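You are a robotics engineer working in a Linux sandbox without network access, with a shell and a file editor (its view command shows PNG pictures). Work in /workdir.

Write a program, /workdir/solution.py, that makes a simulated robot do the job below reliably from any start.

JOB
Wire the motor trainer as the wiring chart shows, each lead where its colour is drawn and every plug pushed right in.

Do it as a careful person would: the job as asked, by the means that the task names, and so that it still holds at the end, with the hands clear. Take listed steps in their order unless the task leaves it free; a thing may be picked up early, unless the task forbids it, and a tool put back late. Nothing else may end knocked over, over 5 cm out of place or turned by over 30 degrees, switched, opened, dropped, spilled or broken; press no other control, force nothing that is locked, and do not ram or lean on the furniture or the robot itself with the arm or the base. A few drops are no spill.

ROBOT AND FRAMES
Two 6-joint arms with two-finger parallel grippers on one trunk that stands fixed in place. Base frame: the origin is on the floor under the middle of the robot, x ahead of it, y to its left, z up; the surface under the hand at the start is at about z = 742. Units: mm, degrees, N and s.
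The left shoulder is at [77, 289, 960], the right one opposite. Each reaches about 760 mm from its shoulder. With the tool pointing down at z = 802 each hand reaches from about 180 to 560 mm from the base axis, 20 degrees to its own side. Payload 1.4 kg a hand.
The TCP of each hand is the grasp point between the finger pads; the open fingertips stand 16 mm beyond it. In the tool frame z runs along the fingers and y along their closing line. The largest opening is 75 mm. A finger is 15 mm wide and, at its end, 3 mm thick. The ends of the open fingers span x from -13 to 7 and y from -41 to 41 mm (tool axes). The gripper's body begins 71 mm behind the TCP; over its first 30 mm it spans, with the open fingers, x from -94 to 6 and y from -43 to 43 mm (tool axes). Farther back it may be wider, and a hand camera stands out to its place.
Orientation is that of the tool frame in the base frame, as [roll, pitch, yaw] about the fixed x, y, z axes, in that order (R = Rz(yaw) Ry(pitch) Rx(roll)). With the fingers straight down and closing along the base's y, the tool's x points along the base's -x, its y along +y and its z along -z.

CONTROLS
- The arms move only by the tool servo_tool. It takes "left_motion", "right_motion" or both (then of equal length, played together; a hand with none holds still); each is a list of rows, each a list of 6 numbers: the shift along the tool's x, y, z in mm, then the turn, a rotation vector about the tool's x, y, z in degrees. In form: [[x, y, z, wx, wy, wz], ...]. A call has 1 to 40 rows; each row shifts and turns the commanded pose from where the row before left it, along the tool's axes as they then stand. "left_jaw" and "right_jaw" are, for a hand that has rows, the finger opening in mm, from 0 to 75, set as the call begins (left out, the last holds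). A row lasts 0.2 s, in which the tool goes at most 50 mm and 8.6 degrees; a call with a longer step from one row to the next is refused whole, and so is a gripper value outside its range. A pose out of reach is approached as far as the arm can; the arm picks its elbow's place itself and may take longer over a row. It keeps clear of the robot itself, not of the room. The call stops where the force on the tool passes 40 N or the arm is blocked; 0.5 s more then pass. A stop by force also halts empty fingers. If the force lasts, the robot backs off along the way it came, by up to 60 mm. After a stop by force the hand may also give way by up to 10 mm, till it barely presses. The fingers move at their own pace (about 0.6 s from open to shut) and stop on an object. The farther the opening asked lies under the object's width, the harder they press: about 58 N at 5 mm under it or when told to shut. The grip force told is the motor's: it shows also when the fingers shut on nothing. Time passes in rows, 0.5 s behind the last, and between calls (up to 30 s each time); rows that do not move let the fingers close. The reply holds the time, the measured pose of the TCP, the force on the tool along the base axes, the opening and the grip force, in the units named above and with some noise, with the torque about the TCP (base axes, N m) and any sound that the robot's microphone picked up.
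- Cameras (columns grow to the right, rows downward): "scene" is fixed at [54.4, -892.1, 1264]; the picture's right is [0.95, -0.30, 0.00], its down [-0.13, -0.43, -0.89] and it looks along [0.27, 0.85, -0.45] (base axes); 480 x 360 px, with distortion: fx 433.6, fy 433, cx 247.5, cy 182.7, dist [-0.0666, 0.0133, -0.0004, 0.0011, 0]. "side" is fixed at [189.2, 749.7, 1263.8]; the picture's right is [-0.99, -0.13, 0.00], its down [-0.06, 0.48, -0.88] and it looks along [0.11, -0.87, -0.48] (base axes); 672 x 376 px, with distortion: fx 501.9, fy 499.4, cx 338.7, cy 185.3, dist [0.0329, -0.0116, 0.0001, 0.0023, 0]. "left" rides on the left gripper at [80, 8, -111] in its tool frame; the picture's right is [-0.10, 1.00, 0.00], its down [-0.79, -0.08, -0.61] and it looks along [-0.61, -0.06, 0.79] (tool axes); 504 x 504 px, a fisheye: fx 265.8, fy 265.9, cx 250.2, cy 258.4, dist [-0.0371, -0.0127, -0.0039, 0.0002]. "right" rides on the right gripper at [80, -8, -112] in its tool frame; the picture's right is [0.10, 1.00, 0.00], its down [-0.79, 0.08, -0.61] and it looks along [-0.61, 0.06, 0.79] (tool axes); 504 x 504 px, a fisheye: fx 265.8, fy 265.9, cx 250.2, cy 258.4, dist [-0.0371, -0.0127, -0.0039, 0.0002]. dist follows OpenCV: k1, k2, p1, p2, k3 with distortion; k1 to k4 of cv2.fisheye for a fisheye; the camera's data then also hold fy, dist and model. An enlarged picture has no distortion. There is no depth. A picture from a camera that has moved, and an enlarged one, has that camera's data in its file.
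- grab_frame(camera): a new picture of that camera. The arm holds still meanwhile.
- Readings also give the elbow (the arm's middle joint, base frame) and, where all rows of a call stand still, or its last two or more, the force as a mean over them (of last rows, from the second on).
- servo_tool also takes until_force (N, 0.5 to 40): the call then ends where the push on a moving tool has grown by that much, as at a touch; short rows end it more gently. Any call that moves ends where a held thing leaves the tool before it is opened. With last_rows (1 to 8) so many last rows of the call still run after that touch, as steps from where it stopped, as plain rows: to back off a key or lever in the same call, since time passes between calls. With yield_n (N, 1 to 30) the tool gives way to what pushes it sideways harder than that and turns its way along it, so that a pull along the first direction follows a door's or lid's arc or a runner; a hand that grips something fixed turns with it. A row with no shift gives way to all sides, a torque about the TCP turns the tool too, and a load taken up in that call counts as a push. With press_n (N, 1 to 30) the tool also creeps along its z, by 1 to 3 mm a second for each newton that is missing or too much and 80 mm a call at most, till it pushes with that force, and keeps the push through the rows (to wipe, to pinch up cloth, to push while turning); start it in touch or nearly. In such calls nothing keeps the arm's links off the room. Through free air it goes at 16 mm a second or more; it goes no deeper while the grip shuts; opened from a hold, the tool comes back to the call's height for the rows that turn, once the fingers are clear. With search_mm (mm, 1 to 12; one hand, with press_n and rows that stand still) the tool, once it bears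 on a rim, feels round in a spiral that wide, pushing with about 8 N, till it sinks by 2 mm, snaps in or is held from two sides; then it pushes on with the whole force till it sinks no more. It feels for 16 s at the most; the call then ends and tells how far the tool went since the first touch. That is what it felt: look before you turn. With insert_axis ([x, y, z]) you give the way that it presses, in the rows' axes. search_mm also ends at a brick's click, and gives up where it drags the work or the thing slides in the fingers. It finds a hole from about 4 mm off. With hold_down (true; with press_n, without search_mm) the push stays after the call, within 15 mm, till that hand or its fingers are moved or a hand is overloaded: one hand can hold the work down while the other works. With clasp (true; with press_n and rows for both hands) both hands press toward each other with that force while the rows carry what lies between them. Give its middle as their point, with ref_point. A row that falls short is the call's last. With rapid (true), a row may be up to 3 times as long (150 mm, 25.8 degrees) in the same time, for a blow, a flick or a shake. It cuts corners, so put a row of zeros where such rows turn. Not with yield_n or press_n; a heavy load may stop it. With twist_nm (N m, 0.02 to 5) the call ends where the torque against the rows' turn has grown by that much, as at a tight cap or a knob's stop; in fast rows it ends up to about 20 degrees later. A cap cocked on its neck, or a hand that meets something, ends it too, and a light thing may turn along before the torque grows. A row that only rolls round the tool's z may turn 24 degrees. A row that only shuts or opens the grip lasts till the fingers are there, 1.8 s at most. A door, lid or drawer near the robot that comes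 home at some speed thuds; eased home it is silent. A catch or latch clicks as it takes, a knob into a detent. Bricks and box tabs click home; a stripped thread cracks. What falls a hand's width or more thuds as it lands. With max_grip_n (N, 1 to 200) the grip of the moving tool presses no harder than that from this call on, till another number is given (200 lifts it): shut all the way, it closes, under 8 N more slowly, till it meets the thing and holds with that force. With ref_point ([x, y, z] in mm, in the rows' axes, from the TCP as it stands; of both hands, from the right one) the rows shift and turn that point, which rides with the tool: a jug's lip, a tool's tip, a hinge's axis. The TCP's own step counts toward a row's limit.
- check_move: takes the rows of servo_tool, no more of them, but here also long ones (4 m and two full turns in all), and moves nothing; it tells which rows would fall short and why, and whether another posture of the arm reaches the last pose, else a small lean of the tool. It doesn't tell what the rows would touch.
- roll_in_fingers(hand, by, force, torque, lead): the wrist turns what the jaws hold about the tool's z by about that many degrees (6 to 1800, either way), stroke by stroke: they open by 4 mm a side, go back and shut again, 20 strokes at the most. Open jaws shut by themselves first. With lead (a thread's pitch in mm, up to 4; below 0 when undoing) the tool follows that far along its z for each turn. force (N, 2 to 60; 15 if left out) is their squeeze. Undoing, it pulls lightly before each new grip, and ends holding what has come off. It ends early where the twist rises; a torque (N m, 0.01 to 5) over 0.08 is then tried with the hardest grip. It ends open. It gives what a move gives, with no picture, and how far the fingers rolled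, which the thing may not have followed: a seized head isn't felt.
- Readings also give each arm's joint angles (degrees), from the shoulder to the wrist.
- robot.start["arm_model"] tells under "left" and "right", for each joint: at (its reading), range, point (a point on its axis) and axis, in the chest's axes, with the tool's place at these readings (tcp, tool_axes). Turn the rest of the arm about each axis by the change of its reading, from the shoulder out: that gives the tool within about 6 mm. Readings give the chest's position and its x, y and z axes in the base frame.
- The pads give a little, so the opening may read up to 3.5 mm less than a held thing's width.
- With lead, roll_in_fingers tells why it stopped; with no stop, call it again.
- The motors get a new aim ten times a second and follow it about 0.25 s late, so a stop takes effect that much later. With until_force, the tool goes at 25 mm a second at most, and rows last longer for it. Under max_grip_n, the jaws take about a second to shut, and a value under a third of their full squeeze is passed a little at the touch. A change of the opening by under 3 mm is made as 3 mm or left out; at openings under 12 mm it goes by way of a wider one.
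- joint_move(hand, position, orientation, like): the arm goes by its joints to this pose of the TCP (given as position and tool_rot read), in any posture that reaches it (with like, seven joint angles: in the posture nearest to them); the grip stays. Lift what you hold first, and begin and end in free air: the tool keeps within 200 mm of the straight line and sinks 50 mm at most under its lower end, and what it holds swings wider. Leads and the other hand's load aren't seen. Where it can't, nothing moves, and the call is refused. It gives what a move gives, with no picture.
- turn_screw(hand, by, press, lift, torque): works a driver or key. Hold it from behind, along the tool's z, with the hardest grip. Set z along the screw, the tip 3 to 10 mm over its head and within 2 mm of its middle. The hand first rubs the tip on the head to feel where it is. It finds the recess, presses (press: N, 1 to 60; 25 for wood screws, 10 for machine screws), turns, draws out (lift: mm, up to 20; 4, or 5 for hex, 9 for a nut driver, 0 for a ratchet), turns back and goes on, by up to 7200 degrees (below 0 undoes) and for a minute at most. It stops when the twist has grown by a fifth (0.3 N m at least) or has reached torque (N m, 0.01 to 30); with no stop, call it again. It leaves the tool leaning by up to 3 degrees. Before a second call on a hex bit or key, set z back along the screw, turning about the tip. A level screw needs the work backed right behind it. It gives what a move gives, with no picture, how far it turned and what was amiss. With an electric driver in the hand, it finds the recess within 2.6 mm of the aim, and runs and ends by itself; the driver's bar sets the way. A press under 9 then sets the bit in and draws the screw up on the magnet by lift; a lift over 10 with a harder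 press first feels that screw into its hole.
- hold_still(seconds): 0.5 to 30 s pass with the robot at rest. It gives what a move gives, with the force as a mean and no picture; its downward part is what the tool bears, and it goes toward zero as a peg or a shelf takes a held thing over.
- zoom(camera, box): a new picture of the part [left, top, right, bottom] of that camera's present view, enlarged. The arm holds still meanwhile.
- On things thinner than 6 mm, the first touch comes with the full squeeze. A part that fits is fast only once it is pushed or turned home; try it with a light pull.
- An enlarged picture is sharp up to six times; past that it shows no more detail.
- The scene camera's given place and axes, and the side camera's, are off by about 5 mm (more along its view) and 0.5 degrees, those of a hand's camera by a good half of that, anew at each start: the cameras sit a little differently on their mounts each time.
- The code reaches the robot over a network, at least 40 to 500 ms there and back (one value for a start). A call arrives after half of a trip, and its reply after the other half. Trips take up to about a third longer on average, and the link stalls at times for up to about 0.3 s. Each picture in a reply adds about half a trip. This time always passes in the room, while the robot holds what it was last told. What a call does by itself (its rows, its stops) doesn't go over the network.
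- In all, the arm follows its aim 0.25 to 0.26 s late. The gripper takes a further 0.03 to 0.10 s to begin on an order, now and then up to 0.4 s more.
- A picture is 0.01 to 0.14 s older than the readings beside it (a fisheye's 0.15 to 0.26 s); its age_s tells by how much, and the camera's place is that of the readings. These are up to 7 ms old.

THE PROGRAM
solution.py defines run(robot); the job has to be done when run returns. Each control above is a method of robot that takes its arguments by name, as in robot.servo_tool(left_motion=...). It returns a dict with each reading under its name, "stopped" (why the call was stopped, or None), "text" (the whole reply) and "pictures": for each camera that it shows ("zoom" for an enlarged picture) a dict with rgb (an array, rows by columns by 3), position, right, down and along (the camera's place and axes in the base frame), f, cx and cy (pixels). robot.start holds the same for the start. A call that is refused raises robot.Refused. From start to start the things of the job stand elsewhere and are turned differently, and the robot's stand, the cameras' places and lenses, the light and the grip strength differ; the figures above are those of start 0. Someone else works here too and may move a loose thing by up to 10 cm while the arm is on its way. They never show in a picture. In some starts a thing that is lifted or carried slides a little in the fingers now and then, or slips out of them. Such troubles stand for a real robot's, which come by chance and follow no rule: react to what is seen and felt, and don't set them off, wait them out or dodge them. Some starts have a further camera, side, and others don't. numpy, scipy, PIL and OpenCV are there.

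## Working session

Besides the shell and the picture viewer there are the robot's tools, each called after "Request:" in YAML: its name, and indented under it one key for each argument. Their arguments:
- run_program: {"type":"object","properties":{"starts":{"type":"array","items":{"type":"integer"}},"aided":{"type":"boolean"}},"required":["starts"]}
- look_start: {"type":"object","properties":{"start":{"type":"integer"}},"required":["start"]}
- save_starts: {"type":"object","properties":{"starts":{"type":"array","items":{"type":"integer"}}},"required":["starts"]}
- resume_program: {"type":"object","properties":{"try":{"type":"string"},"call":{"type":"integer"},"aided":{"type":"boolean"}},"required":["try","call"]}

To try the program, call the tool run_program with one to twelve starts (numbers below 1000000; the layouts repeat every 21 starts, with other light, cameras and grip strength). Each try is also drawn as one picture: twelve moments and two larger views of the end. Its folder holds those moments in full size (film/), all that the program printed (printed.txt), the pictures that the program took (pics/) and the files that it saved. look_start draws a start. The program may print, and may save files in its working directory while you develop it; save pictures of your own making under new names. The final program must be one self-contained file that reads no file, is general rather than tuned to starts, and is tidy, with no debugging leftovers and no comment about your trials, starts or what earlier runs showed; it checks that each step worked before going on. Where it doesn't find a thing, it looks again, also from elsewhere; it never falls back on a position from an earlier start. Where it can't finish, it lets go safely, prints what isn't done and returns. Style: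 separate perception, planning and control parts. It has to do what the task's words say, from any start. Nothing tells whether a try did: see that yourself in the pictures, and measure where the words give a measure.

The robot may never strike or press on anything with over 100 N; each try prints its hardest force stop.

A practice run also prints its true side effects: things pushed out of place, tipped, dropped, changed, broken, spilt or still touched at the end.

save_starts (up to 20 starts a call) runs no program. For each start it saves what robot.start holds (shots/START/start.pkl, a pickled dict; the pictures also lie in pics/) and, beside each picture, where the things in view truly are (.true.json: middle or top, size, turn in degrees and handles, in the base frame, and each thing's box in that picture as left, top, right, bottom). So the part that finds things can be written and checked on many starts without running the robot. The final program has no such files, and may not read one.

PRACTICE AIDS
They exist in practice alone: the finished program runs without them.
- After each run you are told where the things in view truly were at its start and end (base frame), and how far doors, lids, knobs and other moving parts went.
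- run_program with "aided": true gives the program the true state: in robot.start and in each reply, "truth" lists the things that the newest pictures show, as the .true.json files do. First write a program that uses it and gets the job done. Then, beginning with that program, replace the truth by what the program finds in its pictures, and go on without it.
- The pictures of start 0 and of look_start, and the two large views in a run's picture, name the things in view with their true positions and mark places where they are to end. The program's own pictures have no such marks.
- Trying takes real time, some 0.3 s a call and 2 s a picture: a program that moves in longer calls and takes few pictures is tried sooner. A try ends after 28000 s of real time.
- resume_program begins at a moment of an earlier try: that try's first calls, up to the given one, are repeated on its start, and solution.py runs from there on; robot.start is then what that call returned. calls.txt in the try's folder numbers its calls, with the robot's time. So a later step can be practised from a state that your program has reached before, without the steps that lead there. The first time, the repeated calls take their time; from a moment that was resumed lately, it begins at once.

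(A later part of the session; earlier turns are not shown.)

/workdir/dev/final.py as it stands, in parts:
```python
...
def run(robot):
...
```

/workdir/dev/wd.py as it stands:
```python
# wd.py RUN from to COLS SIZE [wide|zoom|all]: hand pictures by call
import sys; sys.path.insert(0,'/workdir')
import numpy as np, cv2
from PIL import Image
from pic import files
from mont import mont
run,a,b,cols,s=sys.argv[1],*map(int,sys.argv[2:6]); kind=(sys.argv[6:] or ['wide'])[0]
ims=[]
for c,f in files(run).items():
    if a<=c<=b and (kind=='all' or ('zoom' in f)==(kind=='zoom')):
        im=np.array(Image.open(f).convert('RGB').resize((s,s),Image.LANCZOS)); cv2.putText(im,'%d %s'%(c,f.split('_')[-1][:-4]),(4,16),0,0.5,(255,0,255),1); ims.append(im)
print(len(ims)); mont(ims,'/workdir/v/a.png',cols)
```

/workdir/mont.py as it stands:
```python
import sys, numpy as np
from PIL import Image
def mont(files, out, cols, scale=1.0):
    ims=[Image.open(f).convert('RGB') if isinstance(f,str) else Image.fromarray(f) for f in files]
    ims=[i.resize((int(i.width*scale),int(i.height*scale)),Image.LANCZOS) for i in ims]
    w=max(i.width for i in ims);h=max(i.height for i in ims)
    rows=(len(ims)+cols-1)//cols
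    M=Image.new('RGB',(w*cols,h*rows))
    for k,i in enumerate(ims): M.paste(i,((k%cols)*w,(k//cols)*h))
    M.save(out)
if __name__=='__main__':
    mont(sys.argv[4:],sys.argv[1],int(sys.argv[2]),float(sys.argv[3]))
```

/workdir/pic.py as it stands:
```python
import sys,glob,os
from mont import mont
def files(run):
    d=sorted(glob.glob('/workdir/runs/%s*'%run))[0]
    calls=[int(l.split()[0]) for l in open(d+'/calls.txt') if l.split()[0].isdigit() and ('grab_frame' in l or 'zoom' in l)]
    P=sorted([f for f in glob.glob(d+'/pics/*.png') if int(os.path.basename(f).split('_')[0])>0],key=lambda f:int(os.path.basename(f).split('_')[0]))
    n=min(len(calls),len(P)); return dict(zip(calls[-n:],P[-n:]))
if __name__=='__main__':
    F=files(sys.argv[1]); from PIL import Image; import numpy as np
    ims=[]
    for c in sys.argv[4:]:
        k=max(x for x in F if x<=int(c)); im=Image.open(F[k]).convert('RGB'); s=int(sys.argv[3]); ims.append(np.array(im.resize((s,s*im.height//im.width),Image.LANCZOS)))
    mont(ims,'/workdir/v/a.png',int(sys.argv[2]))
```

```bash
cd /workdir/dev && python3 wd.py 062 0 9999 5 260 all | tail -3; ls ../runs/062/ck
```

```text
45ls: cannot access '../runs/062/ck': No such file or directory
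```

View /workdir/dev/v/a.png

```text
The path /workdir/dev/v/a.png does not exist. Please provide a valid path.
```

```bash
cd /workdir; ./lg 062 | head -70 | cut -c1-200; cat dev/harness.py 2>/dev/null | head -80 || cat harness.py
```

```text
 7 mount [2.8 -4.1 -16.2] [0.7 12.5 -1.4 -12.7]
 9 mount [-11.4 -1.8 7.8] [0.5 10.3 -1.3 -10.5]
 11 mount [-3.3 0.4 4.6] [0. 0.2 -0. -0.2]
 13 mount [-3.3 0.4 4.6] [0. 0.2 -0. -0.2]
 15 mount [-3.3 0.3 4.5] [0. 0.2 -0. -0.2]
 17 mount [-3.3 0.3 4.5] [0. 0.2 -0. -0.2]
 19 mount [-3.3 0.3 4.5] [0. 0.1 -0. -0.1]
 21 mount [-3.2 0.4 4.4] [0. 0.2 -0. -0.3]
 21 chart 0.04 1.15 [7.2 6.7 -40. -0.7 0.4 -0.2]
 24 mount [-11.4 2. 4.6] [0.9 -7.4 -0.3 7.3]
 26 mount [-13.5 3.5 8.7] [0.9 -7.3 -0.3 7.2]
 28 mount [-11.8 -4.4 9.1] [-0.5 4. 0.2 -3.8]
 30 mount [-2.8 -1.4 -2.9] [0. -0.3 -0. 0.3]
 32 mount [-2.8 -1.4 -3. ] [0. -0.3 -0. 0.3]
 32 == surveyed t=1600 {0: 'red', 4: 'red', 1: 'black', 6: 'black', 2: 'yellow', 8: 'yellow', 3: 'green', 9: 'green', 5: 'blue', 10: 'blue', 11: 'orange'}
 34 mount [-2.8 -1.4 -3. ] [0. -0.4 -0. 0.4]
 34 scan orange [(1.23, ([404., -251.]), 165)]
 35 pitches [(1, 0.93, 0.1), (10, 0.8, 0.12), (25, 0.67, 0.14), (35, 0.54, 0.1), (46, 0.48, 0.03), (55, 0.41, 0.0), (-2, 0.88, 0.08), (1, 0.85, 0.06), (22, 0.74, 0.1), (29, 0.59, 0.19), (40,
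 35 fits orange [(([401., -251., 749.]), 166, 1, 0.93)]
 35 grasp right [401.1 -251. 749.1] jaw 21.1 swing 89.33 cost 10.88 facing -14.48
 38 hover [-0.7 -1.2 -0.2 -6. 1.8 0. ] 0.11 0.65
 41 hover [-1.8 0. -3.4 -4.6 -0.6 0. ] 0.13 0.7
 44 hover [-1. -0.8 -1.3 -2.6 1.2 -0. ] 0.14 0.66
 45 desc 8 [-1.3 -0.3 6.6]
 46 desc 3 [-1.8 0.2 4.1]
 47 desc -2 [-0.9 -0.2 5.7]
 48 down [0.1 1.7 2.3] [-1.9 -0.6 2.8]
 50 shut [2.2 3.2 4.8] 0.0 2.6
 52 SETBACK the plug isn't between the fingers
 57 mount [-2.8 -1.4 -3. ] [0. -0.4 -0. 0.4]
 57 scan orange [(1.11, ([408., -252.]), -150)]
 58 pitches [(-3, 0.88, 0.3), (17, 0.75, 0.42), (23, 0.89, 0.49), (40, 0.71, 0.47), (51, 0.68, 0.43), (60, 0.69, 0.46), (2, 0.85, 0.12), (8, 0.84, 0.12), (14, 0.84, 0.15), (32, 0.64, 0.0), (
 58 fits orange [(([406., -254., 755.]), -156, 23, 0.89)]
 58 grasp right [406.3 -254.1 754.9] jaw 41.15 swing -48.19 cost 10.77 facing -110.61
 61 hover [1.9 -1.9 -0.7 -10.4 -0.5 -0. ] 0.5 0.54
 64 hover [3.2 -0.8 -1.1 -9.8 1.2 -0. ] 0.48 0.73
 67 hover [1.3 4.3 -1.9 4.9 5.1 0. ] 0.34 0.79
 68 desc 8 [-2.8 2.5 7. ]
 69 desc 3 [-1.8 2.2 4.9]
 70 desc -2 [0.1 -0.1 4.6]
 71 down [1.8 -0.5 -1.9] [-1.4 -0.1 1. ]
 72 reshut 19.7
 74 shut [0.8 -11. -2.1] 11.5 54.6
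 75 == picked orange t=1669 {0: 'red', 4: 'red', 1: 'black', 6: 'black', 2: 'yellow', 8: 'yellow', 3: 'green', 9: 'green', 5: 'blue', 10: 'blue', 11: 'orange'}
 75 PIVOT -48.19 to 20 [50. -134.1 41. ]
 78 loose 11.8 6.8
 79 push 1.5 lag -2.54 [-2.4 2.8 -0.2 -0.3 -0.4 -0.4] [-2.9 -0.2 -0.3]
 80 push 1.04 lag -5.48 [-5.1 1.2 2.2 -0.5 -0.3 -0. ] [1.8 0.4 -1.5]
 81 push 0.06 lag 2.28 [2.7 -0.3 0.9 -0.3 1.4 -0.5] [1.9 0.5 -0.3]
 82 push 0.47 lag 0.73 [1.4 1.2 0.6 -0.2 0.9 0.4] [1.4 -0.1 -1.1]
 87 held -20 -2.48 [4.3 0.2 -20.4] 0.34 [0.1 0.3]
 87 held -4 5.42 [-0.1 0.5 -16.3] 0.45 [0.3 0.2]
 87 held 12 2.45 [-7.4 -0. -6.5] 0.36 [0.3 0.2]
 87 held 28 31.34 [-6.4 -0.8 -1. ] 0.33 [0.3 0. ]
 87 held 44 43.77 [-11.7 0.3 1. ] 0.52 [0.3 0. ]
 87 held 60 54.1 [-3.4 -1.4 -5.6] 0.4 [0.5 0. ]
 87 holds 5.42 for 18.83 facing 123.65 [-0.1 0.5 -16.3] sure 0.3
 90 held -20 -33.04 [-0.6 0.6 10. ] 0.3 [0.6 0.1]
 90 held -4 1.73 [-0.8 -1.3 8. ] 0.26 [0.4 0. ]
 90 held 12 7.49 [1.1 -1.6 8.6] 0.35 [0.5 0. ]
 90 held 28 13.45 [-0.6 -1.2 10.7] 0.42 [0.1 0. ]
 90 held 44 56.09 [0.2 -0.8 8. ] 0.32 [0.4 0. ]
 90 held 60 56.74 [-3.2 -1.4 -5.9] 0.37 [0.6 0. ]
 90 holds 56.74 for 18.83 facing 23.71 [-3.2 -1.4 -5.9] sure 0.37
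 93 held -20 -11.51 [4.5 0.6 -18.6] 0.23 [0.2 0.5]
 93 held -4 5.94 [0.6 -0.3 -13.4] 0.37 [0.2 0.4]
 93 held 12 6.29 [-8.1 -0.7 -1.7] 0.41 [0.4 0.4]
 93 held 28 14.46 [-7. -0.7 -0.1] 0.42 [0. 0.2]
 93 held 44 32.98 [-8.9 -0.9 1.6] 0.34 [0.3 0.2]
 93 held 60 52.66 [-4.7 -1.4 -6.1] 0.37 [0.6 0.2]
import re,sys,pickle,json,os,traceback,time,glob
sys.path.insert(0,'/workdir/dev'); sys.path.insert(0,'/workdir')
import prog
from prog import *
from PIL import Image
np.set_printoptions(precision=1,suppress=True,linewidth=220,legacy='1.25')
class Wrap:
    def __init__(s,rb,n=0): s.rb=rb; s.n=n; s.start=rb.start; s.Refused=rb.Refused; s.last=rb.start; s.truth=None
    def __getattr__(s,k):
        def f(**kw):
            r=getattr(s.rb,k)(**kw); s.n+=1
            if 'clock' in r: s.last=r
            if r.get('truth'): s.truth=r['truth']
            for l in r.get('text','').split('\n'):
                if k not in ('grab_frame','zoom') and l.strip() and not re.match(r'(stop|clock|(left|right)[_ ](position|tool_rot|force|moment|finger|joint|elbow|mean)|chest |head pan|heard)',l): prog.note('TEXT',l[:300])
            if r.get('heard') and 'snap' not in str(r['heard']): prog.note('HEARD',r['heard'])
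            return r
        return f
class Pk(pickle.Pickler):
    def persistent_id(s,o): return 'R' if isinstance(o,Wrap) else None
def go(robot,resume=None,then=None,limit=None,setbacks=12):
    R=Wrap(robot); f=open('log.txt','w'); os.makedirs('fits',exist_ok=True); os.makedirs('ck',exist_ok=True); cnt=[0]; last={}
    def note(*a): print('%4d'%R.n,*[round(float(x),2) if isinstance(x,float) else x for x in a],file=f,flush=True)
    def show(kind,*a):
        if kind!='fit': return
        pics,plug,edges,found=a; p=pics[0]; im=np.clip(p.rgb,0,255).astype(np.uint8).copy(); pts=edges[0][0]
        for u,ok in zip(p.project(apply(plug,pts)),found): cv2.circle(im,tuple(np.int32(u*16)),14,(0,255,255) if ok else (255,0,255),-1,8,4)
        k=last[R.n]=last.get(R.n,-1)+1; Image.fromarray(im).save('fits/%04d_%d.jpg'%(R.n,k),quality=88)
        if k==0:
            q=copy.copy(p); q.rgb=p.rgb.astype(np.uint8); pickle.dump((q,plug),open('fits/%04d.pkl'%R.n,'wb'))
    ctx={}
    def dump(tag,p,*a):
        q=copy.copy(p); q.rgb=p.rgb.astype(np.uint8); c=dict(ctx); cal=c.pop('calibration',None)
        pickle.dump(dict(c,tag=tag,pic=q,a=a,panel=cal and cal.panel,truth=R.truth),open('fits/d%04d_%s.pkl'%(R.n,tag),'wb'))
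    prog.dump=dump; prog.context=lambda **k:ctx.update(k)
    class Done(Exception): pass
    def checkpoint(job,tag,*a):
        note('==',tag,*a,'t=%.0f'%R.last['clock'],dict(job.room.plugged)); Pk(open('ck/%04d.pkl'%R.n,'wb')).dump(job)
        if tag=='plug':
            cnt[0]+=1
            if limit and cnt[0]>limit: raise Done
    def setback(job,e):
        note('SETBACK',e)
        if not isinstance(e,Setback): traceback.print_exc(file=f)
        ctx['n']=ctx.get('n',0)+1
        if ctx['n']>setbacks: raise Done
    prog.setback=setback
    def true_rise(p):
        t=R.truth or []; t=t.get('things',[]) if isinstance(t,dict) else t
        return [('T',x['centre'][2]-803) for x in t if 'plug' in x.get('name','') and 'centre' in x and norm(np.array(x['centre'][:2])-p[:2])<15]
    prog.true_rise=true_rise
    prog.note,prog.show,prog.checkpoint=note,show,checkpoint; t0=time.time()
    try:
        if resume:
            u=pickle.Unpickler(open(resume,'rb')); u.persistent_load=lambda i:R; job=u.load(); R.n=int(os.path.basename(resume)[:4])
            then(job,R) if then else (job.wire(),[job.attempt(h.park) for h in job.hands.values()],note('GIVEUP',job.undone()))
        else: prog.run(R)
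    except Done: pass
    except Exception: traceback.print_exc(file=f); print('ERR')
    note('END real %.0f cpu %.0f'%(time.time()-t0,time.process_time())); f.flush()
```

```bash
cd /workdir; ls v dev/v 2>/dev/null | head; cat dev/wd.py; ls runs/062 | head; ls runs/062/ck | head; cat stub_exp.py
```

```text
v:
a.png
b.png
h113.png
h52.png
h82.png
# wd.py RUN from to COLS SIZE [wide|zoom|all]: hand pictures by call
import sys; sys.path.insert(0,'/workdir')
import numpy as np, cv2
from PIL import Image
from pic import files
from mont import mont
run,a,b,cols,s=sys.argv[1],*map(int,sys.argv[2:6]); kind=(sys.argv[6:] or ['wide'])[0]
ims=[]
for c,f in files(run).items():
    if a<=c<=b and (kind=='all' or ('zoom' in f)==(kind=='zoom')):
        im=np.array(Image.open(f).convert('RGB').resize((s,s),Image.LANCZOS)); cv2.putText(im,'%d %s'%(c,f.split('_')[-1][:-4]),(4,16),0,0.5,(255,0,255),1); ims.append(im)
print(len(ims)); mont(ims,'/workdir/v/a.png',cols)
import sys; sys.path.insert(0,'/workdir/dev')
import exp
def run(robot):
    exp.run(robot)ls: cannot access 'runs/062': No such file or directory
ls: cannot access 'runs/062/ck': No such file or directory
```

View /workdir/v/a.png

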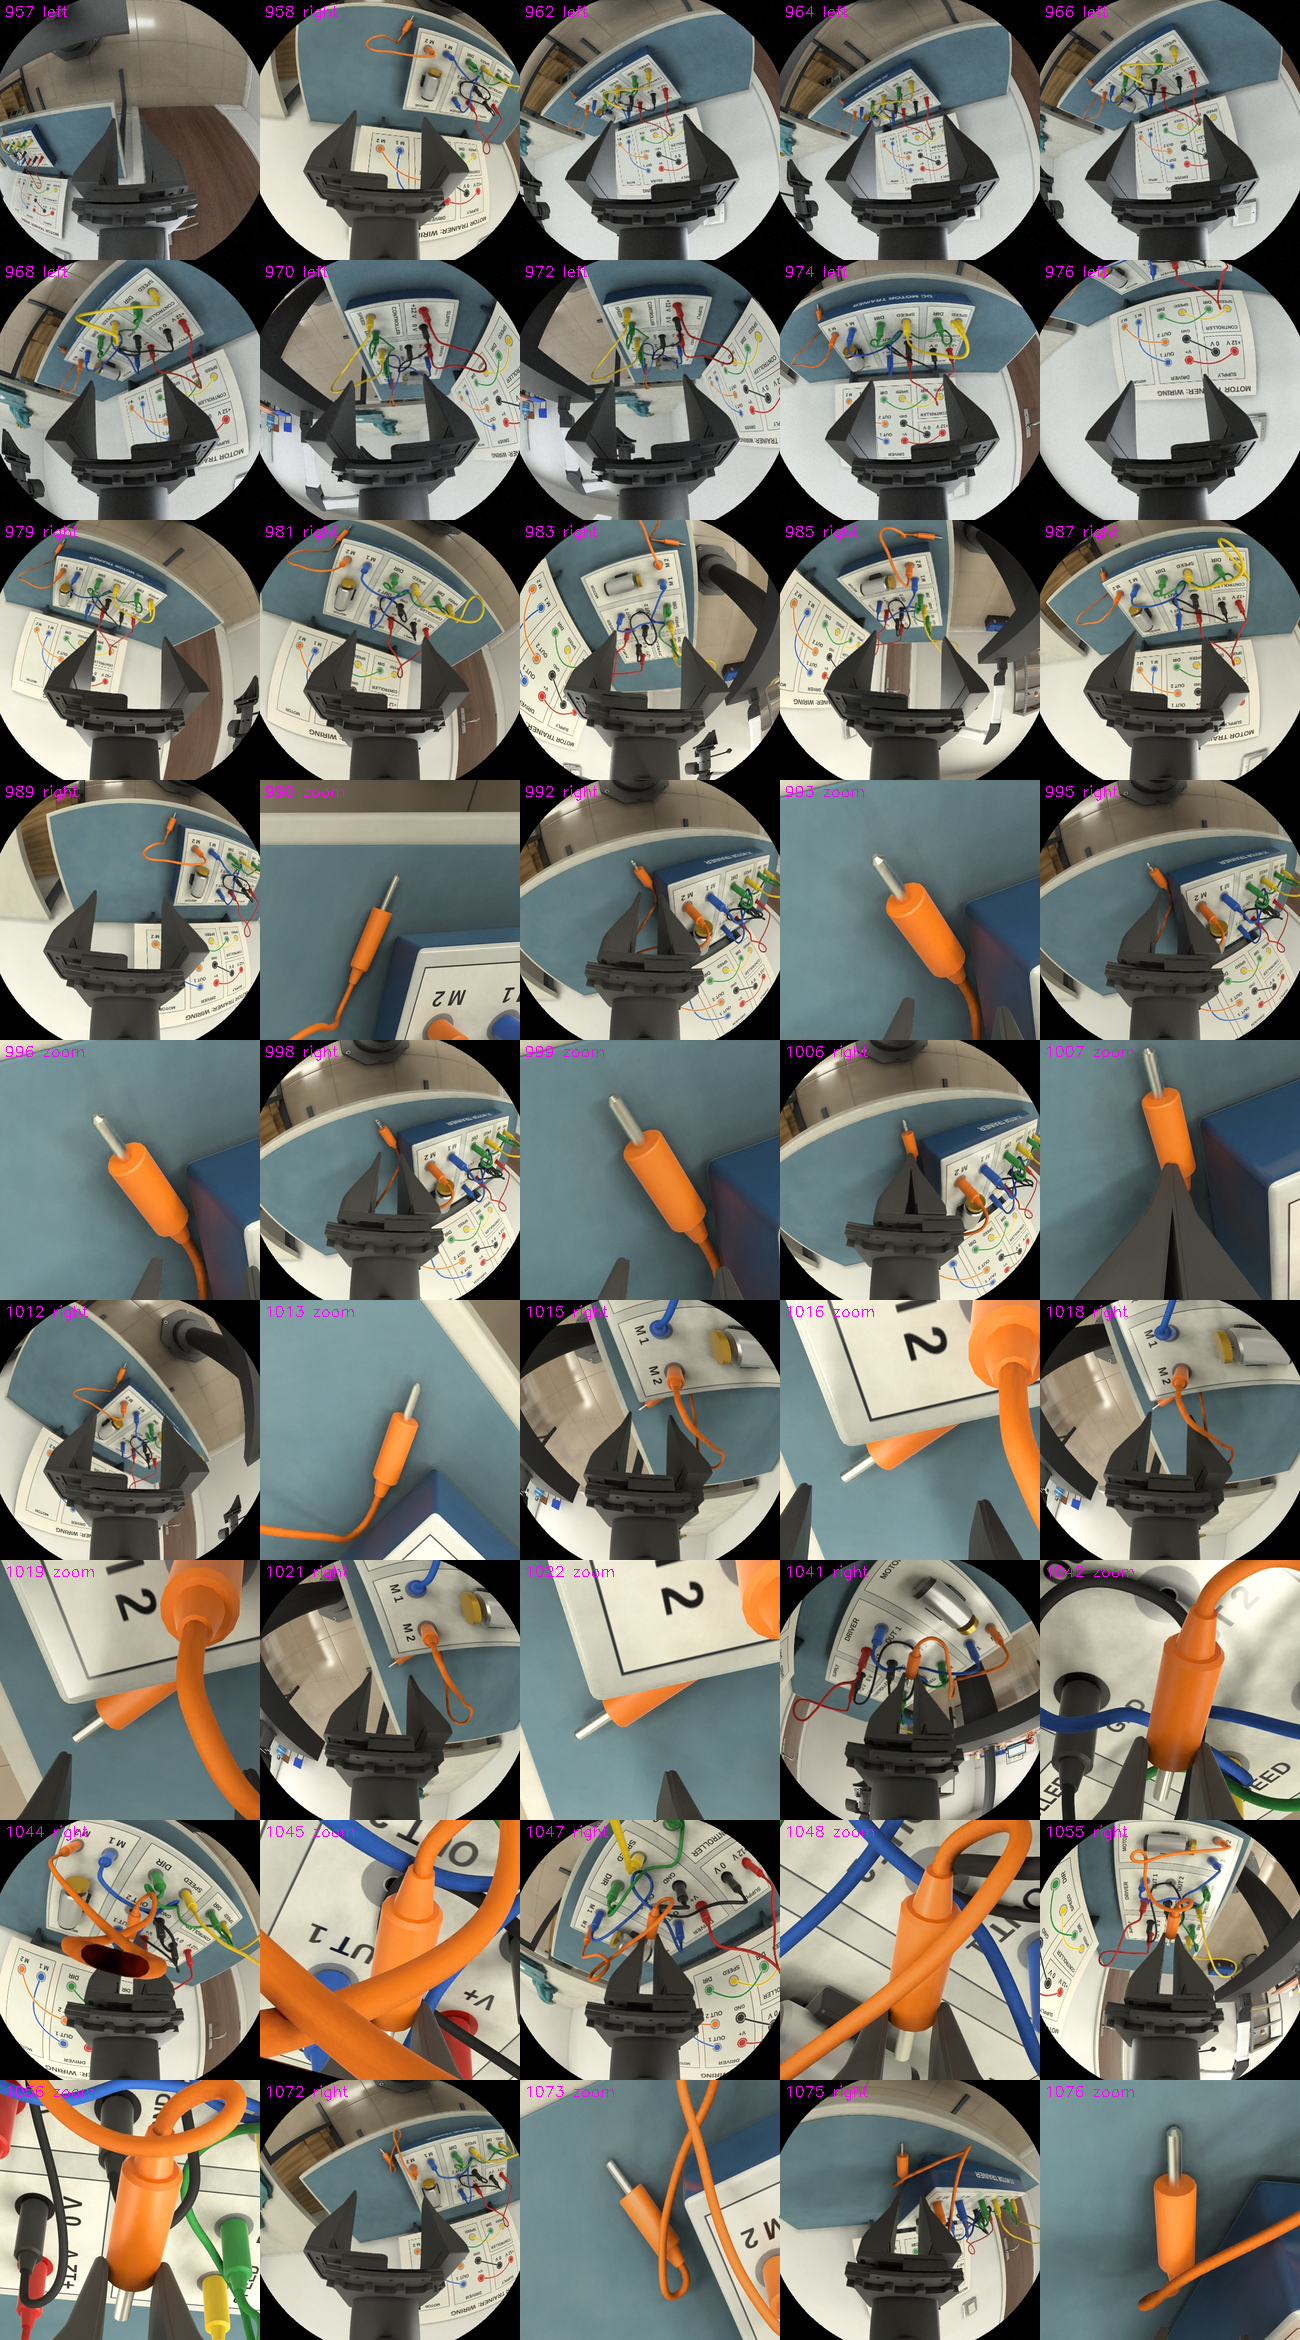

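```bash
cd /workdir; ls runs | tail -30; cat lg
```

```text
055_start0
056_start0
057_start192
058_start204
059_start205
059_start206
059_start207
059_start208
059_start209
059_start210
059_start211
059_start212
059_start213
059_start214
059_start215
059_start216
060_start215
061_start217
061_start218
061_start219
061_start220
061_start221
061_start222
061_start223
061_start224
061_start225
061_start226
061_start227
061_start228
062_start219
#!/bin/bash
# lg RUN [from] [to]
d=/workdir/runs/$1; [ -d $d ] || d=$(ls -d $d* | head -1); grep -vE " (track|fix|chi|grey) " $d/log.txt | awk -v a=${2:-0} -v b=${3:-99999} '($1+0>=a && $1+0<=b) || $1+0==0' | sed 's/array//g; s/  */ /g; s/\[ /[/g' | cut -c1-190
```

```bash
cd /workdir; sed -n '956,1075p' runs/061_start219/calls.txt | cut -c1-70 | paste - - - | column -t -s$'\t' | cut -c1-200; ls runs/062_start219/ck
```

```text
0032.pkl
0075.pklbash: column: command not found
```

```bash
cd /workdir; sed -n '956,1030p' runs/061_start219/calls.txt | cut -c1-60 | paste - - - | cut -c1-200; cd dev; python3 wd.py 061_start219 955 1030 6 220 all
```

```text
956 1546.5 s grab_frame	957 1547.0 s zoom	958 1550.7 s servo_tool
959 1550.8 s grab_frame	960 1552.0 s zoom	961 1560.4 s servo_tool
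962 1560.4 s grab_frame	963 1560.7 s zoom	964 1561.8 s servo_tool
965 1561.9 s grab_frame	966 1562.2 s zoom	967 1563.2 s servo_tool
968 1563.3 s grab_frame	969 1563.6 s zoom	970 1565.2 s servo_tool
971 1566.4 s servo_tool	972 1567.2 s servo_tool	973 1568.0 s servo_tool
974 1571.5 s servo_tool	975 1572.7 s servo_tool	976 1574.1 s servo_tool
977 1575.7 s servo_tool	978 1580.5 s servo_tool	979 1580.6 s grab_frame
980 1582.8 s servo_tool	981 1583.8 s servo_tool	982 1584.8 s servo_tool
983 1585.8 s servo_tool	984 1587.6 s servo_tool	985 1592.4 s servo_tool
986 1596.2 s servo_tool	987 1600.0 s servo_tool	988 1603.9 s servo_tool
989 1607.9 s servo_tool	990 1610.7 s servo_tool	991 1623.4 s servo_tool
992 1626.0 s servo_tool	993 1630.6 s servo_tool	994 1632.9 s servo_tool
995 1633.0 s grab_frame	996 1633.3 s zoom	997 1635.3 s servo_tool
998 1635.3 s grab_frame	999 1636.3 s servo_tool	1000 1637.3 s servo_tool
1001 1638.4 s servo_tool	1002 1639.2 s servo_tool	1003 1640.0 s servo_tool
1004 1642.0 s servo_tool	1005 1644.6 s servo_tool	1006 1646.4 s servo_tool
1007 1647.6 s servo_tool	1008 1651.8 s servo_tool	1009 1653.2 s servo_tool
1010 1654.8 s servo_tool	1011 1654.9 s grab_frame	1012 1655.2 s zoom
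1013 1656.3 s servo_tool	1014 1657.1 s servo_tool	1015 1657.9 s servo_tool
1016 1658.7 s servo_tool	1017 1659.5 s servo_tool	1018 1660.3 s servo_tool
1019 1661.1 s servo_tool	1020 1661.9 s servo_tool	1021 1664.2 s servo_tool
1022 1664.2 s grab_frame	1023 1664.7 s zoom	1024 1671.0 s servo_tool
1025 1671.0 s grab_frame	1026 1672.1 s zoom	1027 1673.3 s servo_tool
1028 1674.5 s servo_tool	1029 1675.3 s servo_tool	1030 1676.1 s servo_tool
20
```

View /workdir/v/a.png

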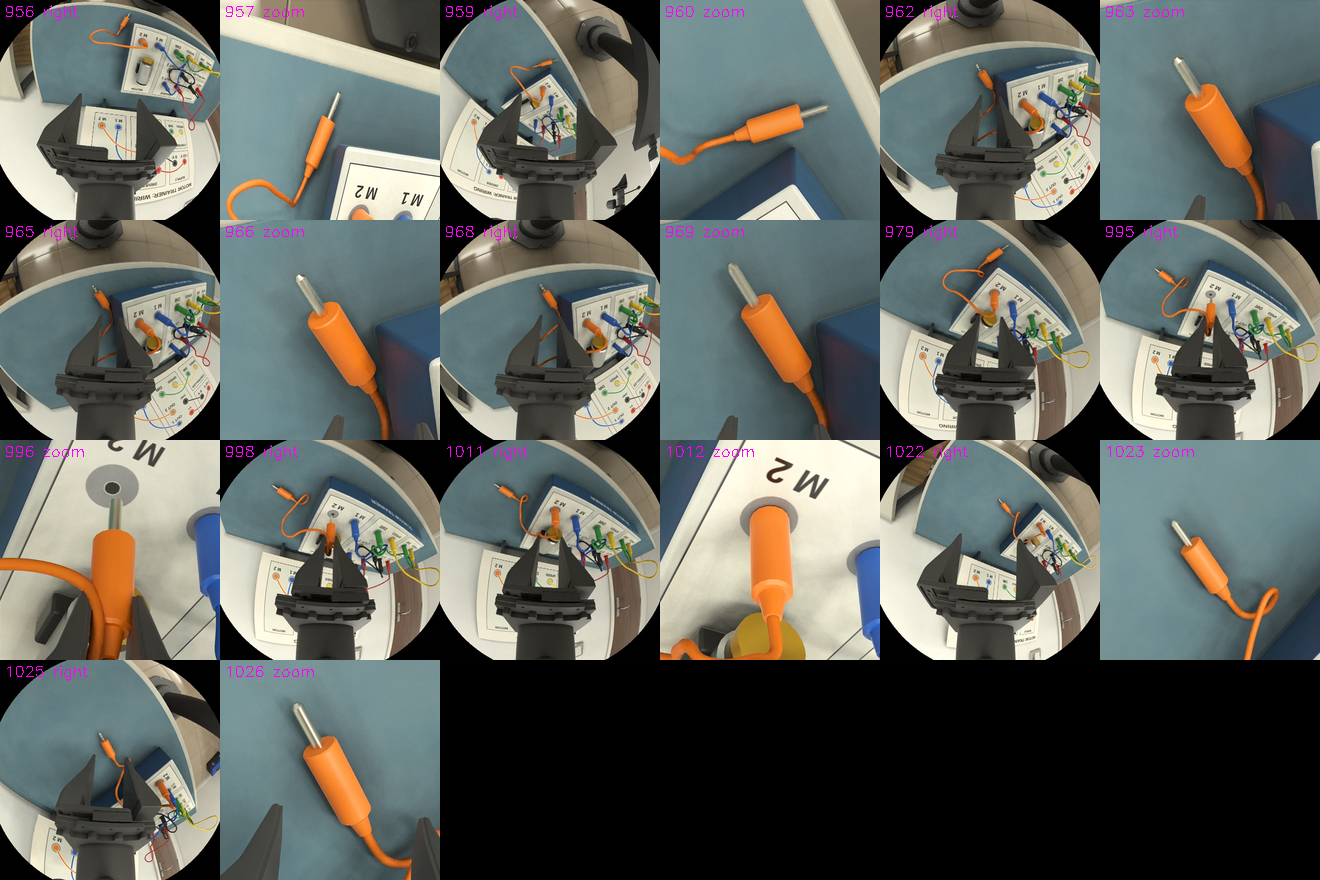

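```bash
cd /workdir/dev; python3 wd.py 061_start219 1027 1110 5 260 all; sed -n '1027,1075p' ../runs/061_start219/calls.txt | cut -c1-60 | paste - - - - | cut -c1-200
```

```text
12
1027 1673.3 s servo_tool	1028 1674.5 s servo_tool	1029 1675.3 s servo_tool	1030 1676.1 s servo_tool
1031 1680.5 s servo_tool	1032 1681.7 s servo_tool	1033 1683.4 s servo_tool	1034 1695.0 s servo_tool
1035 1698.2 s servo_tool	1036 1699.2 s servo_tool	1037 1701.8 s servo_tool	1038 1703.1 s servo_tool
1039 1704.3 s servo_tool	1040 1706.3 s servo_tool	1041 1708.3 s servo_tool	1042 1710.3 s servo_tool
1043 1711.5 s servo_tool	1044 1712.9 s servo_tool	1045 1713.7 s servo_tool	1046 1714.5 s servo_tool
1047 1715.3 s servo_tool	1048 1716.1 s servo_tool	1049 1724.6 s servo_tool	1050 1724.7 s grab_frame
1051 1725.0 s zoom	1052 1726.5 s servo_tool	1053 1726.6 s grab_frame	1054 1727.8 s servo_tool
1055 1728.7 s servo_tool	1056 1729.5 s servo_tool	1057 1730.2 s servo_tool	1058 1731.1 s servo_tool
1059 1732.9 s servo_tool	1060 1733.0 s grab_frame	1061 1734.8 s servo_tool	1062 1735.5 s servo_tool
1063 1735.6 s grab_frame	1064 1736.6 s servo_tool	1065 1737.6 s servo_tool	1066 1738.5 s servo_tool
1067 1739.2 s servo_tool	1068 1740.0 s servo_tool	1069 1741.9 s servo_tool	1070 1744.3 s servo_tool
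1071 1746.3 s servo_tool	1072 1749.5 s servo_tool	1073 1752.7 s servo_tool	1074 1756.3 s servo_tool
1075 1760.0 s servo_tool			
```

View /workdir/v/a.png

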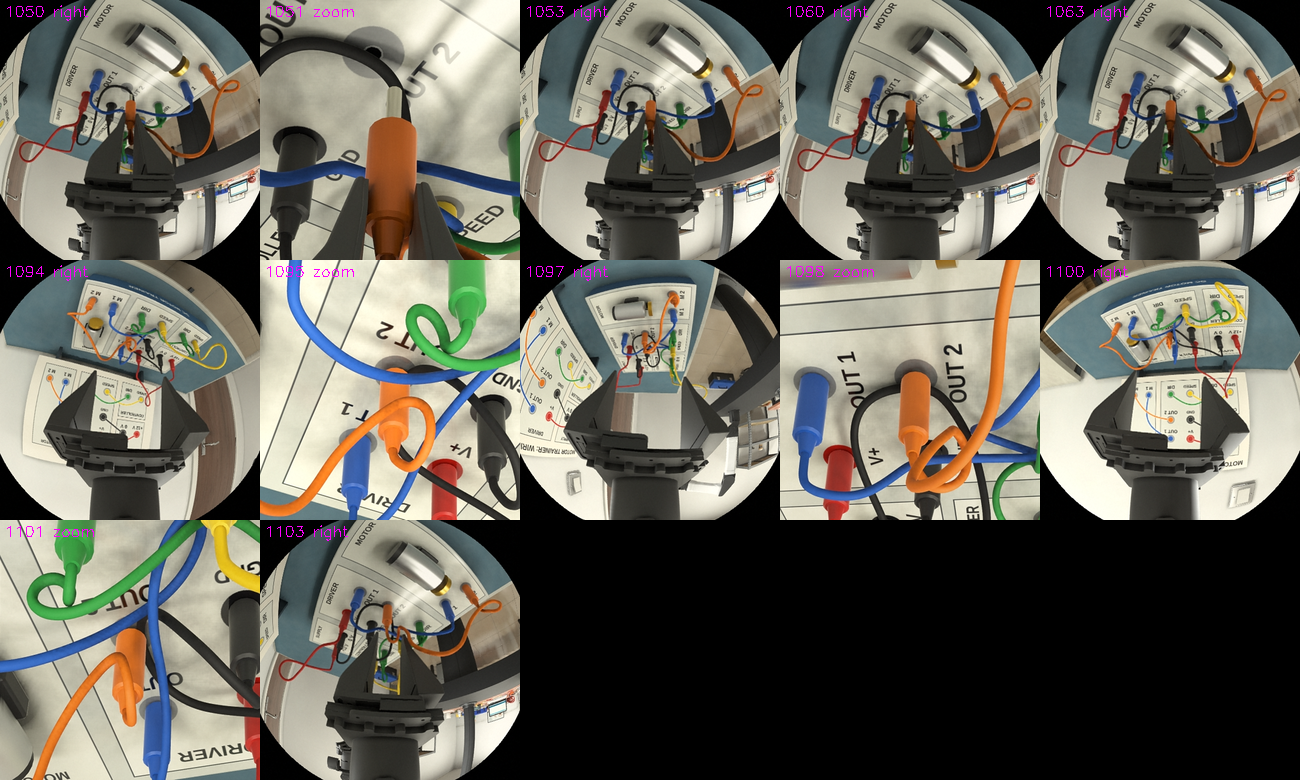

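```bash
cd /workdir; cat > dev/st.py <<'E'
import glob,re,collections,sys
tot=collections.Counter(); ev=collections.defaultdict(list)
for f in sorted(glob.glob('runs/0[3-6]*/log.txt')):
    cur=None; run=f.split('/')[1]
    for l in open(f):
        m=re.search(r'== present (\w+) (\d+)',l)
        if m: cur=int(m[2])
        m=re.search(r'SEATED (\w+) (\d+) snap (\w+) rise (\S+)',l)
        if m:
            tot[int(m[2])]+=1
            if m[3]=='False' or (m[4]!='None' and float(m[4])>1.2): ev[int(m[2])].append(run[:3]+'_'+run[9:]+':'+l.split()[0]+(':P' if m[3]=='True' else ':N'))
        if 'UNPLUG' in l: ev[cur].append(run[:3]+'_'+run[9:]+':'+l.split()[0]+':U')
for s in range(12): print(s,tot[s],len({e.split(':')[0] for e in ev[s]}),' '.join(ev[s])[:700])
E
python3 dev/st.py; grep -n "SOCKETS *=" -A6 src/b_panel.py; grep -n "SOCKET_NAMES" -A3 src/b_panel.py | head; grep -n "def read_chart" -A30 src/c_chart.py | tail -22
```

```text
0 25 0 
1 25 1 032_119:177:P 032_119:197:N
2 23 0 
3 24 3 032_120:666:P 032_120:687:N 032_121:515:P 059_211:508:U
4 25 3 032_108:135:P 032_108:155:N 059_213:131:U 059_215:150:P
5 22 1 032_108:640:N
6 25 4 032_116:303:P 032_116:331:N 032_120:421:N 059_212:240:U 059_216:267:U 059_216:307:P
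7 20 3 032_119:626:P 032_119:646:N 032_122:784:P 059_207:854:U
8 21 0 
9 30 3 032_122:354:P 032_122:374:N 059_212:443:U 059_212:467:U 059_212:498:U 059_212:527:U 059_212:559:N 059_212:713:P 059_214:428:P
10 26 0 
11 23 1 032_125:559:P
44-    """Gives each colour's two sockets and the chart's pose, or None if the reading is doubtful.
45-
46-    The chart is drawn like the panel, with a coloured dot on each socket.
47-    """
48-    half, step = np.array([360, 260]), 2.0
49-    flat = np.nan_to_num(sample(picture.rgb, picture.project(apply(guess, plane_grid(*half, step)))))
50-    paper = cv2.morphologyEx(flat, cv2.MORPH_CLOSE, cv2.getStructuringElement(cv2.MORPH_ELLIPSE, (21, 21)))
51-    ink = cv2.GaussianBlur(flat / (paper + 5), (0, 0), 1.2)
52-    lit = np.clip(paper.min(-1) / np.percentile(paper.min(-1), 90), 0, 1) ** 2
53-    dots = find_dots(np.clip(1 - ink.min(-1), 0, 0.5) * lit, step, SOCKETS[:, :2], 12,
54-                     np.arange(1.05, 1.7, 0.06), range(-12, 13, 4))
55-    inks = np.repeat(list(CHART_INKS.values()), 2, 0)
56-    unlike = norm(sample(ink, dots)[:, None] - inks)
57-    sockets, matches = linear_sum_assignment(np.nan_to_num(unlike, nan=9))
58-    seen = picture.project(apply(guess, np.c_[dots * step - half, np.zeros(len(dots))]))
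59-    fit = least_squares(lambda x: np.r_[(picture.project(apply(guess @ step_pose(x), CHART_SCALE * SOCKETS))
60-                                         - seen).ravel(), x[3:] / 2], np.zeros(6))
61-    note("chart", unlike[sockets, matches].max(), np.abs(fit.fun[:-3]).max(), fit.x)  #dev
62-    if not unlike[sockets, matches].max() < 0.3 or np.abs(fit.fun[:-3]).max() > 6:
63-        return None
64-    wiring = {colour: [int(s) for s in sockets[matches // 2 == i]] for i, colour in enumerate(CHART_INKS)}
65-    return wiring, guess @ step_pose(fit.x)
```

```bash
cd /workdir; grep -n "SOCKETS *=\|SOCKET_NAMES *=\|PANEL_HALF\|MOTOR" -A3 src/b_panel.py src/h_room.py src/a_geometry.py | head -60; sed -n 1,14p src/c_chart.py; cat src/y_search.py
```

```text
src/h_room.py:44:    MOTOR = ([78, -12, 0], [120, 72, 38])
src/h_room.py-45-    CHART = ([-216, -138, -100], [216, 165, 9])
src/h_room.py-46-    CHART_FEET = ([-150, -190, -100], [150, 0, 3])
src/h_room.py-47-    WALL_BEHIND_CHART = 37.0
--
src/h_room.py:71:                     box_distance(raised if on_panel else local, [*-PANEL_HALF, -100], [*PANEL_HALF, 0]),
src/h_room.py:72:                     box_distance(local, *self.MOTOR), box_distance(points, *self.MOUNT),
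src/h_room.py-73-                     box_distance(on_chart, *self.CHART), box_distance(on_chart, *self.CHART_FEET),
src/h_room.py-74-                     chart[0, 3] + self.WALL_BEHIND_CHART - points[:, 0]]
src/h_room.py-75-        for socket in self.plugged:
--
src/h_room.py:80:        return (np.abs(apply(inverse(self.calibration.panel), place)[:2]) < PANEL_HALF + 10).all()
src/h_room.py-81-
src/h_room.py-82-    def on_table(self, place):
src/h_room.py-83-        """Whether a place lies over the part of the table where a lead can have got to."""
--
src/h_room.py:91:        return min(box_distance(local[:2], -PANEL_HALF, PANEL_HALF) + 30, place[0] - self.MOUNT[1][0],
src/h_room.py-92-                   box_distance(place[:2] - chart, [-35, self.CHART[0][0]], [99, self.CHART[1][0]]),
src/h_room.py-93-                   chart[0] + self.WALL_BEHIND_CHART - place[0], place[0] - chart[0] + self.EDGE_BEFORE_CHART + 30)
src/h_room.py-94-
--
src/a_geometry.py:27:PANEL_HALF = np.array([145.0, 99.0])
src/a_geometry.py:28:SOCKET_NAMES = ["+12 V", "0 V", "controller SPEED", "controller DIR", "V+", "OUT 1",
src/a_geometry.py-29-                "GND", "OUT 2", "driver SPEED", "driver DIR", "M 1", "M 2"]
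src/a_geometry.py:30:SOCKETS = np.array([[-119, 34, 0], [-79, 34, 0], [-119, -58, 0], [-79, -58, 0],
src/a_geometry.py-31-                    [-23, 46, 0], [23, 46, 0], [-23, 2, 0], [23, 2, 0],
src/a_geometry.py-32-                    [-23, -58, 0], [23, -58, 0], [79, -58, 0], [119, -58, 0]], float)
src/a_geometry.py-33-SOCKET_RADIUS = 9.0


# ---------------------------------------------------------------------------------------------
# Perception: the camera's mount
# ---------------------------------------------------------------------------------------------

OPEN_FINGERTIPS = np.array([[6.5, 39.0, 15.0], [6.5, -39.0, 15.0]])


def measure_mount(pictures, mount):
    """The camera's place on the hand, or None, from the open fingertips in several of its pictures.

    The fingers are what stays dark in all of them.
    """


# ---------------------------------------------------------------------------------------------
# Control: looking round
# ---------------------------------------------------------------------------------------------

class Bench:
    """The two hands, and what they have found out about the things before them."""

    def __init__(self, robot):
        self.calibration = Calibration(robot.start)
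        self.room = Room(self.calibration)
        self.hands = {name: Hand(robot, self.room, name) for name in HANDS}
        self.wiring = {}
        self.last_seen = {colour: [] for colour in PLUG_TINTS}
        self.vain_searches = dict.fromkeys(PLUG_TINTS, 0)
        self.unseen = set()  # the sockets whose plugs didn't show when they were last looked for

    def use(self, name):
        """A hand to work with, the other one being out of the way."""
        for other in self.hands.values():
            if other.hand != name:
                other.park()
        return self.hands[name]

    def hands_for(self, place):
        """The hands' names, the one on that side of the trainer first."""
        return sorted(HANDS, key=lambda name: -HANDS[name] * (place[1] - self.calibration.panel[1, 3]))

    def open_sockets(self, colour):
        return [socket for socket in self.wiring[colour] if socket not in self.room.plugged]

    def tether(self, colour):
        """The place of a lead's seated plug, or None."""
        seated = [socket for socket in self.wiring.get(colour, []) if socket in self.room.plugged]
        return self.room.socket(seated[0]) if seated else None

    def other_plugs(self, colour):
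        """The loose plugs of the other leads, as they were last seen."""
        return [plug for other in self.wiring if other != colour and self.open_sockets(other)
                for plug in self.last_seen[other]]

    def survey(self):
        for hand in self.hands.values():
            hand.go(parking_pose(hand.hand), jaw=75)
        for name in HANDS:
            self.calibrate(self.use(name))
            if not self.wiring:
                self.study_chart(self.hands[name])
        if not self.wiring:
            raise Setback("the chart can't be read")

    def calibrate(self, hand):
        """Finds the panel, and views it from several sides to learn how the hand truly stands."""
        side = HANDS[hand.hand]
        for x, y in ((430, 30), (380, 60), (480, 0), (400, -30), (350, 90), (500, 90)):
            if not hand.sightings:
                target = np.array([x, y * side, PANEL_Z])
                hand.go(viewpoint(self.calibration, hand.hand, target, -25 * side, 42, 340))
                hand.view()
        if not hand.sightings:
            raise Setback("the trainer isn't in view")
        for turn, steepness, x in ((0, 30, 30), (-55, 22, 70), (-50, 50, 40), (45, 35, 30)):
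            target = apply(self.calibration.panel, [-x * side, -20, 0])
            hand.look(target, facing=outward(hand.hand, target) + turn * side, steepness=steepness, distance=240)

    def study_chart(self, hand):
        for facing, distance in ((-15, 330), (10, 380), (-30, 360)):
            picture = hand.look(self.room.chart_pose()[:3, 3], facing=facing * HANDS[hand.hand],
                                steepness=68, distance=distance)
            reading = picture and read_chart(picture, self.room.chart_pose())
            if reading:
                self.wiring, chart = reading
                self.room.chart = inverse(self.calibration.bench) @ chart
                return

    def scan(self, picture, colour, around):
        """What looks like loose plugs of a colour round a place on the table or on the panel."""
        panel, tether = self.calibration.panel, self.tether(colour)
        corners = np.array(list(itertools.product((-1, 1), (-1, 1), (0, 1))))
        if around[2] > PANEL_Z - 5:
            level, bears, hidden = PANEL_Z, self.room.over_panel, []
        else:
            level, bears = TABLE_Z, self.room.on_table
            hidden = [np.array(list(itertools.product(*np.transpose(Room.MOUNT)))),
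                      apply(panel, corners * [*(PANEL_HALF + 2), -50])]
        hidden += [apply(panel, SOCKETS[socket] + corners * [6, 6, 34])
                   for socket, seated in self.room.plugged.items() if seated == colour]
        found = find_lying_plugs(picture, colour, np.r_[around[:2], level + PLUG_RADIUS], 220, hidden)
        note("  scan", colour, [(round(score, 2), plug[:2, 3].round(), round(azimuth(plug[:3, 2]))) for score, plug in found[:4]])  #dev
        return [plug for score, plug in found if score > 0.6 and bears(plug[:3, 3])
                and (tether is None or norm(plug[:3, 3] - tether) < LEAD_LENGTH)][:3]

    def places_to_search(self, colour):
        side, tether = -1 if SOCKETS[self.wiring[colour], 0].mean() < -30 else 1, self.tether(colour)
        places = [apply(self.calibration.panel, [sign * x, y, TABLE_Z - PANEL_Z]) for sign in (side, -side)
                  for x, y in ((260, -20), (260, 130), (260, -130), (90, 150), (90, -150), (400, 0))]
        places[6:6] = [apply(self.calibration.panel, [x, 0, 0]) for x in (60 * side, -60 * side)]
        return ([plug[:3, 3] for plug in self.last_seen[colour][:1]]
                + [place for place in places if tether is None or norm(place - tether) < LEAD_LENGTH + 30])

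    def sight_plugs(self, place, colour, turn):
        """Fits to what looks like loose plugs of a colour round a place, best first."""
        hand = self.use(self.hands_for(place)[0])
        wide, fits = hand.look(place, facing=outward(hand.hand, place) + turn), []
        if wide is None:
            return []
        for other in self.wiring:
            if other != colour and self.open_sockets(other) and not self.room.over_panel(place):
                self.last_seen[other] = self.scan(wide, other, place)[:2] or self.last_seen[other]
        for rough in self.scan(wide, colour, place):
            if sum(fit.body > SURE_FIT for fit in fits) < len(self.open_sockets(colour)):
                fits.append(refine_lying_plug(hand.close_up(wide, rough[:3, 3], 40), rough, colour))
        note("  fits", colour, [(f.plug[:3, 3].round(), round(azimuth(f.plug[:3, 2])), round(pitch_of(f.plug)), round(f.body, 2)) for f in fits])  #dev
        return sorted(fits, key=lambda fit: -fit.body)

    def find_plugs(self, colour, turn):
        """Looks round for the loose plugs of a colour; turn varies the side from which it looks.

        A doubtful one counts if it is seen in the same pose from another side. After each search
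        in vain less of it has to show, as its own cable may lie across it.
        """
        least = max(0.38, 0.58 - 0.1 * self.vain_searches[colour])
        for place in self.places_to_search(colour):
            fits = self.sight_plugs(place, colour, turn)
            earlier = [fit for fit in fits if fit.body > least - 0.13]
            if earlier and earlier[0].body <= SURE_FIT:
                fits = self.sight_plugs(earlier[0].plug[:3, 3], colour, turn + (45 if turn <= 0 else -45))
            else:
                earlier = []
            plugs = [fit.plug for fit in fits
                     if fit.body > SURE_FIT or any(fit.confirms(other, least) for other in earlier)]
            if plugs:
                self.last_seen[colour] = plugs
                return plugs
        self.vain_searches[colour] += 1
        return []

    def lies_under(self, plug, colour):
        """Whether a loose lead lies across a plug or its cable, and would be carried off with it."""
        behind = apply(plug, [0, 0, -45])
        others = [other for other in self.wiring if other != "black" and len(self.open_sockets(other)) == 2
                  and any(norm(seen[:3, 3] - behind) < 200 for seen in self.last_seen[other])]
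        hand = self.use(self.hands_for(behind)[0])
        wide = hand.look(behind) if others else None
        if wide is None:
            return False
        close = hand.close_up(wide, behind, 75)
        dump("crossed", close, plug, colour, others)  #dev
        return is_crossed(close, plug, colour, others)

    def review(self, expected, suspects):
        """Looks for plugs of the expected colours in sockets; at suspects, and in doubt, from several sides.

        Gives each plug's rise, or None where there is none. A socket that can't be judged is left out.
        """
        views, doubtful = {socket: [] for socket in expected}, set(expected)
        self.unseen |= doubtful
        for name, turn in (("right", 0), ("left", 0), ("left", -60), ("right", -60), ("right", 40), ("left", 40)):
            sockets = [socket for socket in doubtful if SOCKETS[socket, 0] * HANDS[name] < 0]
            if not sockets:
                continue
            hand, target = self.use(name), apply(self.calibration.panel, SOCKETS[sockets].mean(0))
            wide = hand.look(target, facing=outward(name, target) + turn * HANDS[name], steepness=42, distance=260)
            for socket in sockets if wide and wide.fixed else []:
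                rise, shows = hand.inspect(wide, socket, expected[socket])
                views[socket].append((rise, shows))
                if shows or rise is not None:
                    self.unseen.discard(socket)
                if rise is not None and abs(rise) < SURELY_HOME and socket not in suspects:
                    views[socket] = views[socket][-1:]
                    doubtful.remove(socket)
        expected and note("REVIEW", {s: v for s, v in views.items() if s in doubtful})  #dev
        verdicts = {}
        for socket, seen in views.items():
            rises = [rise for rise, _ in seen if rise is not None]
            if rises:
                verdicts[socket] = np.median(rises)
            elif len(seen) > 1 and not any(shows for _, shows in seen):
                verdicts[socket] = None
        return verdicts
```

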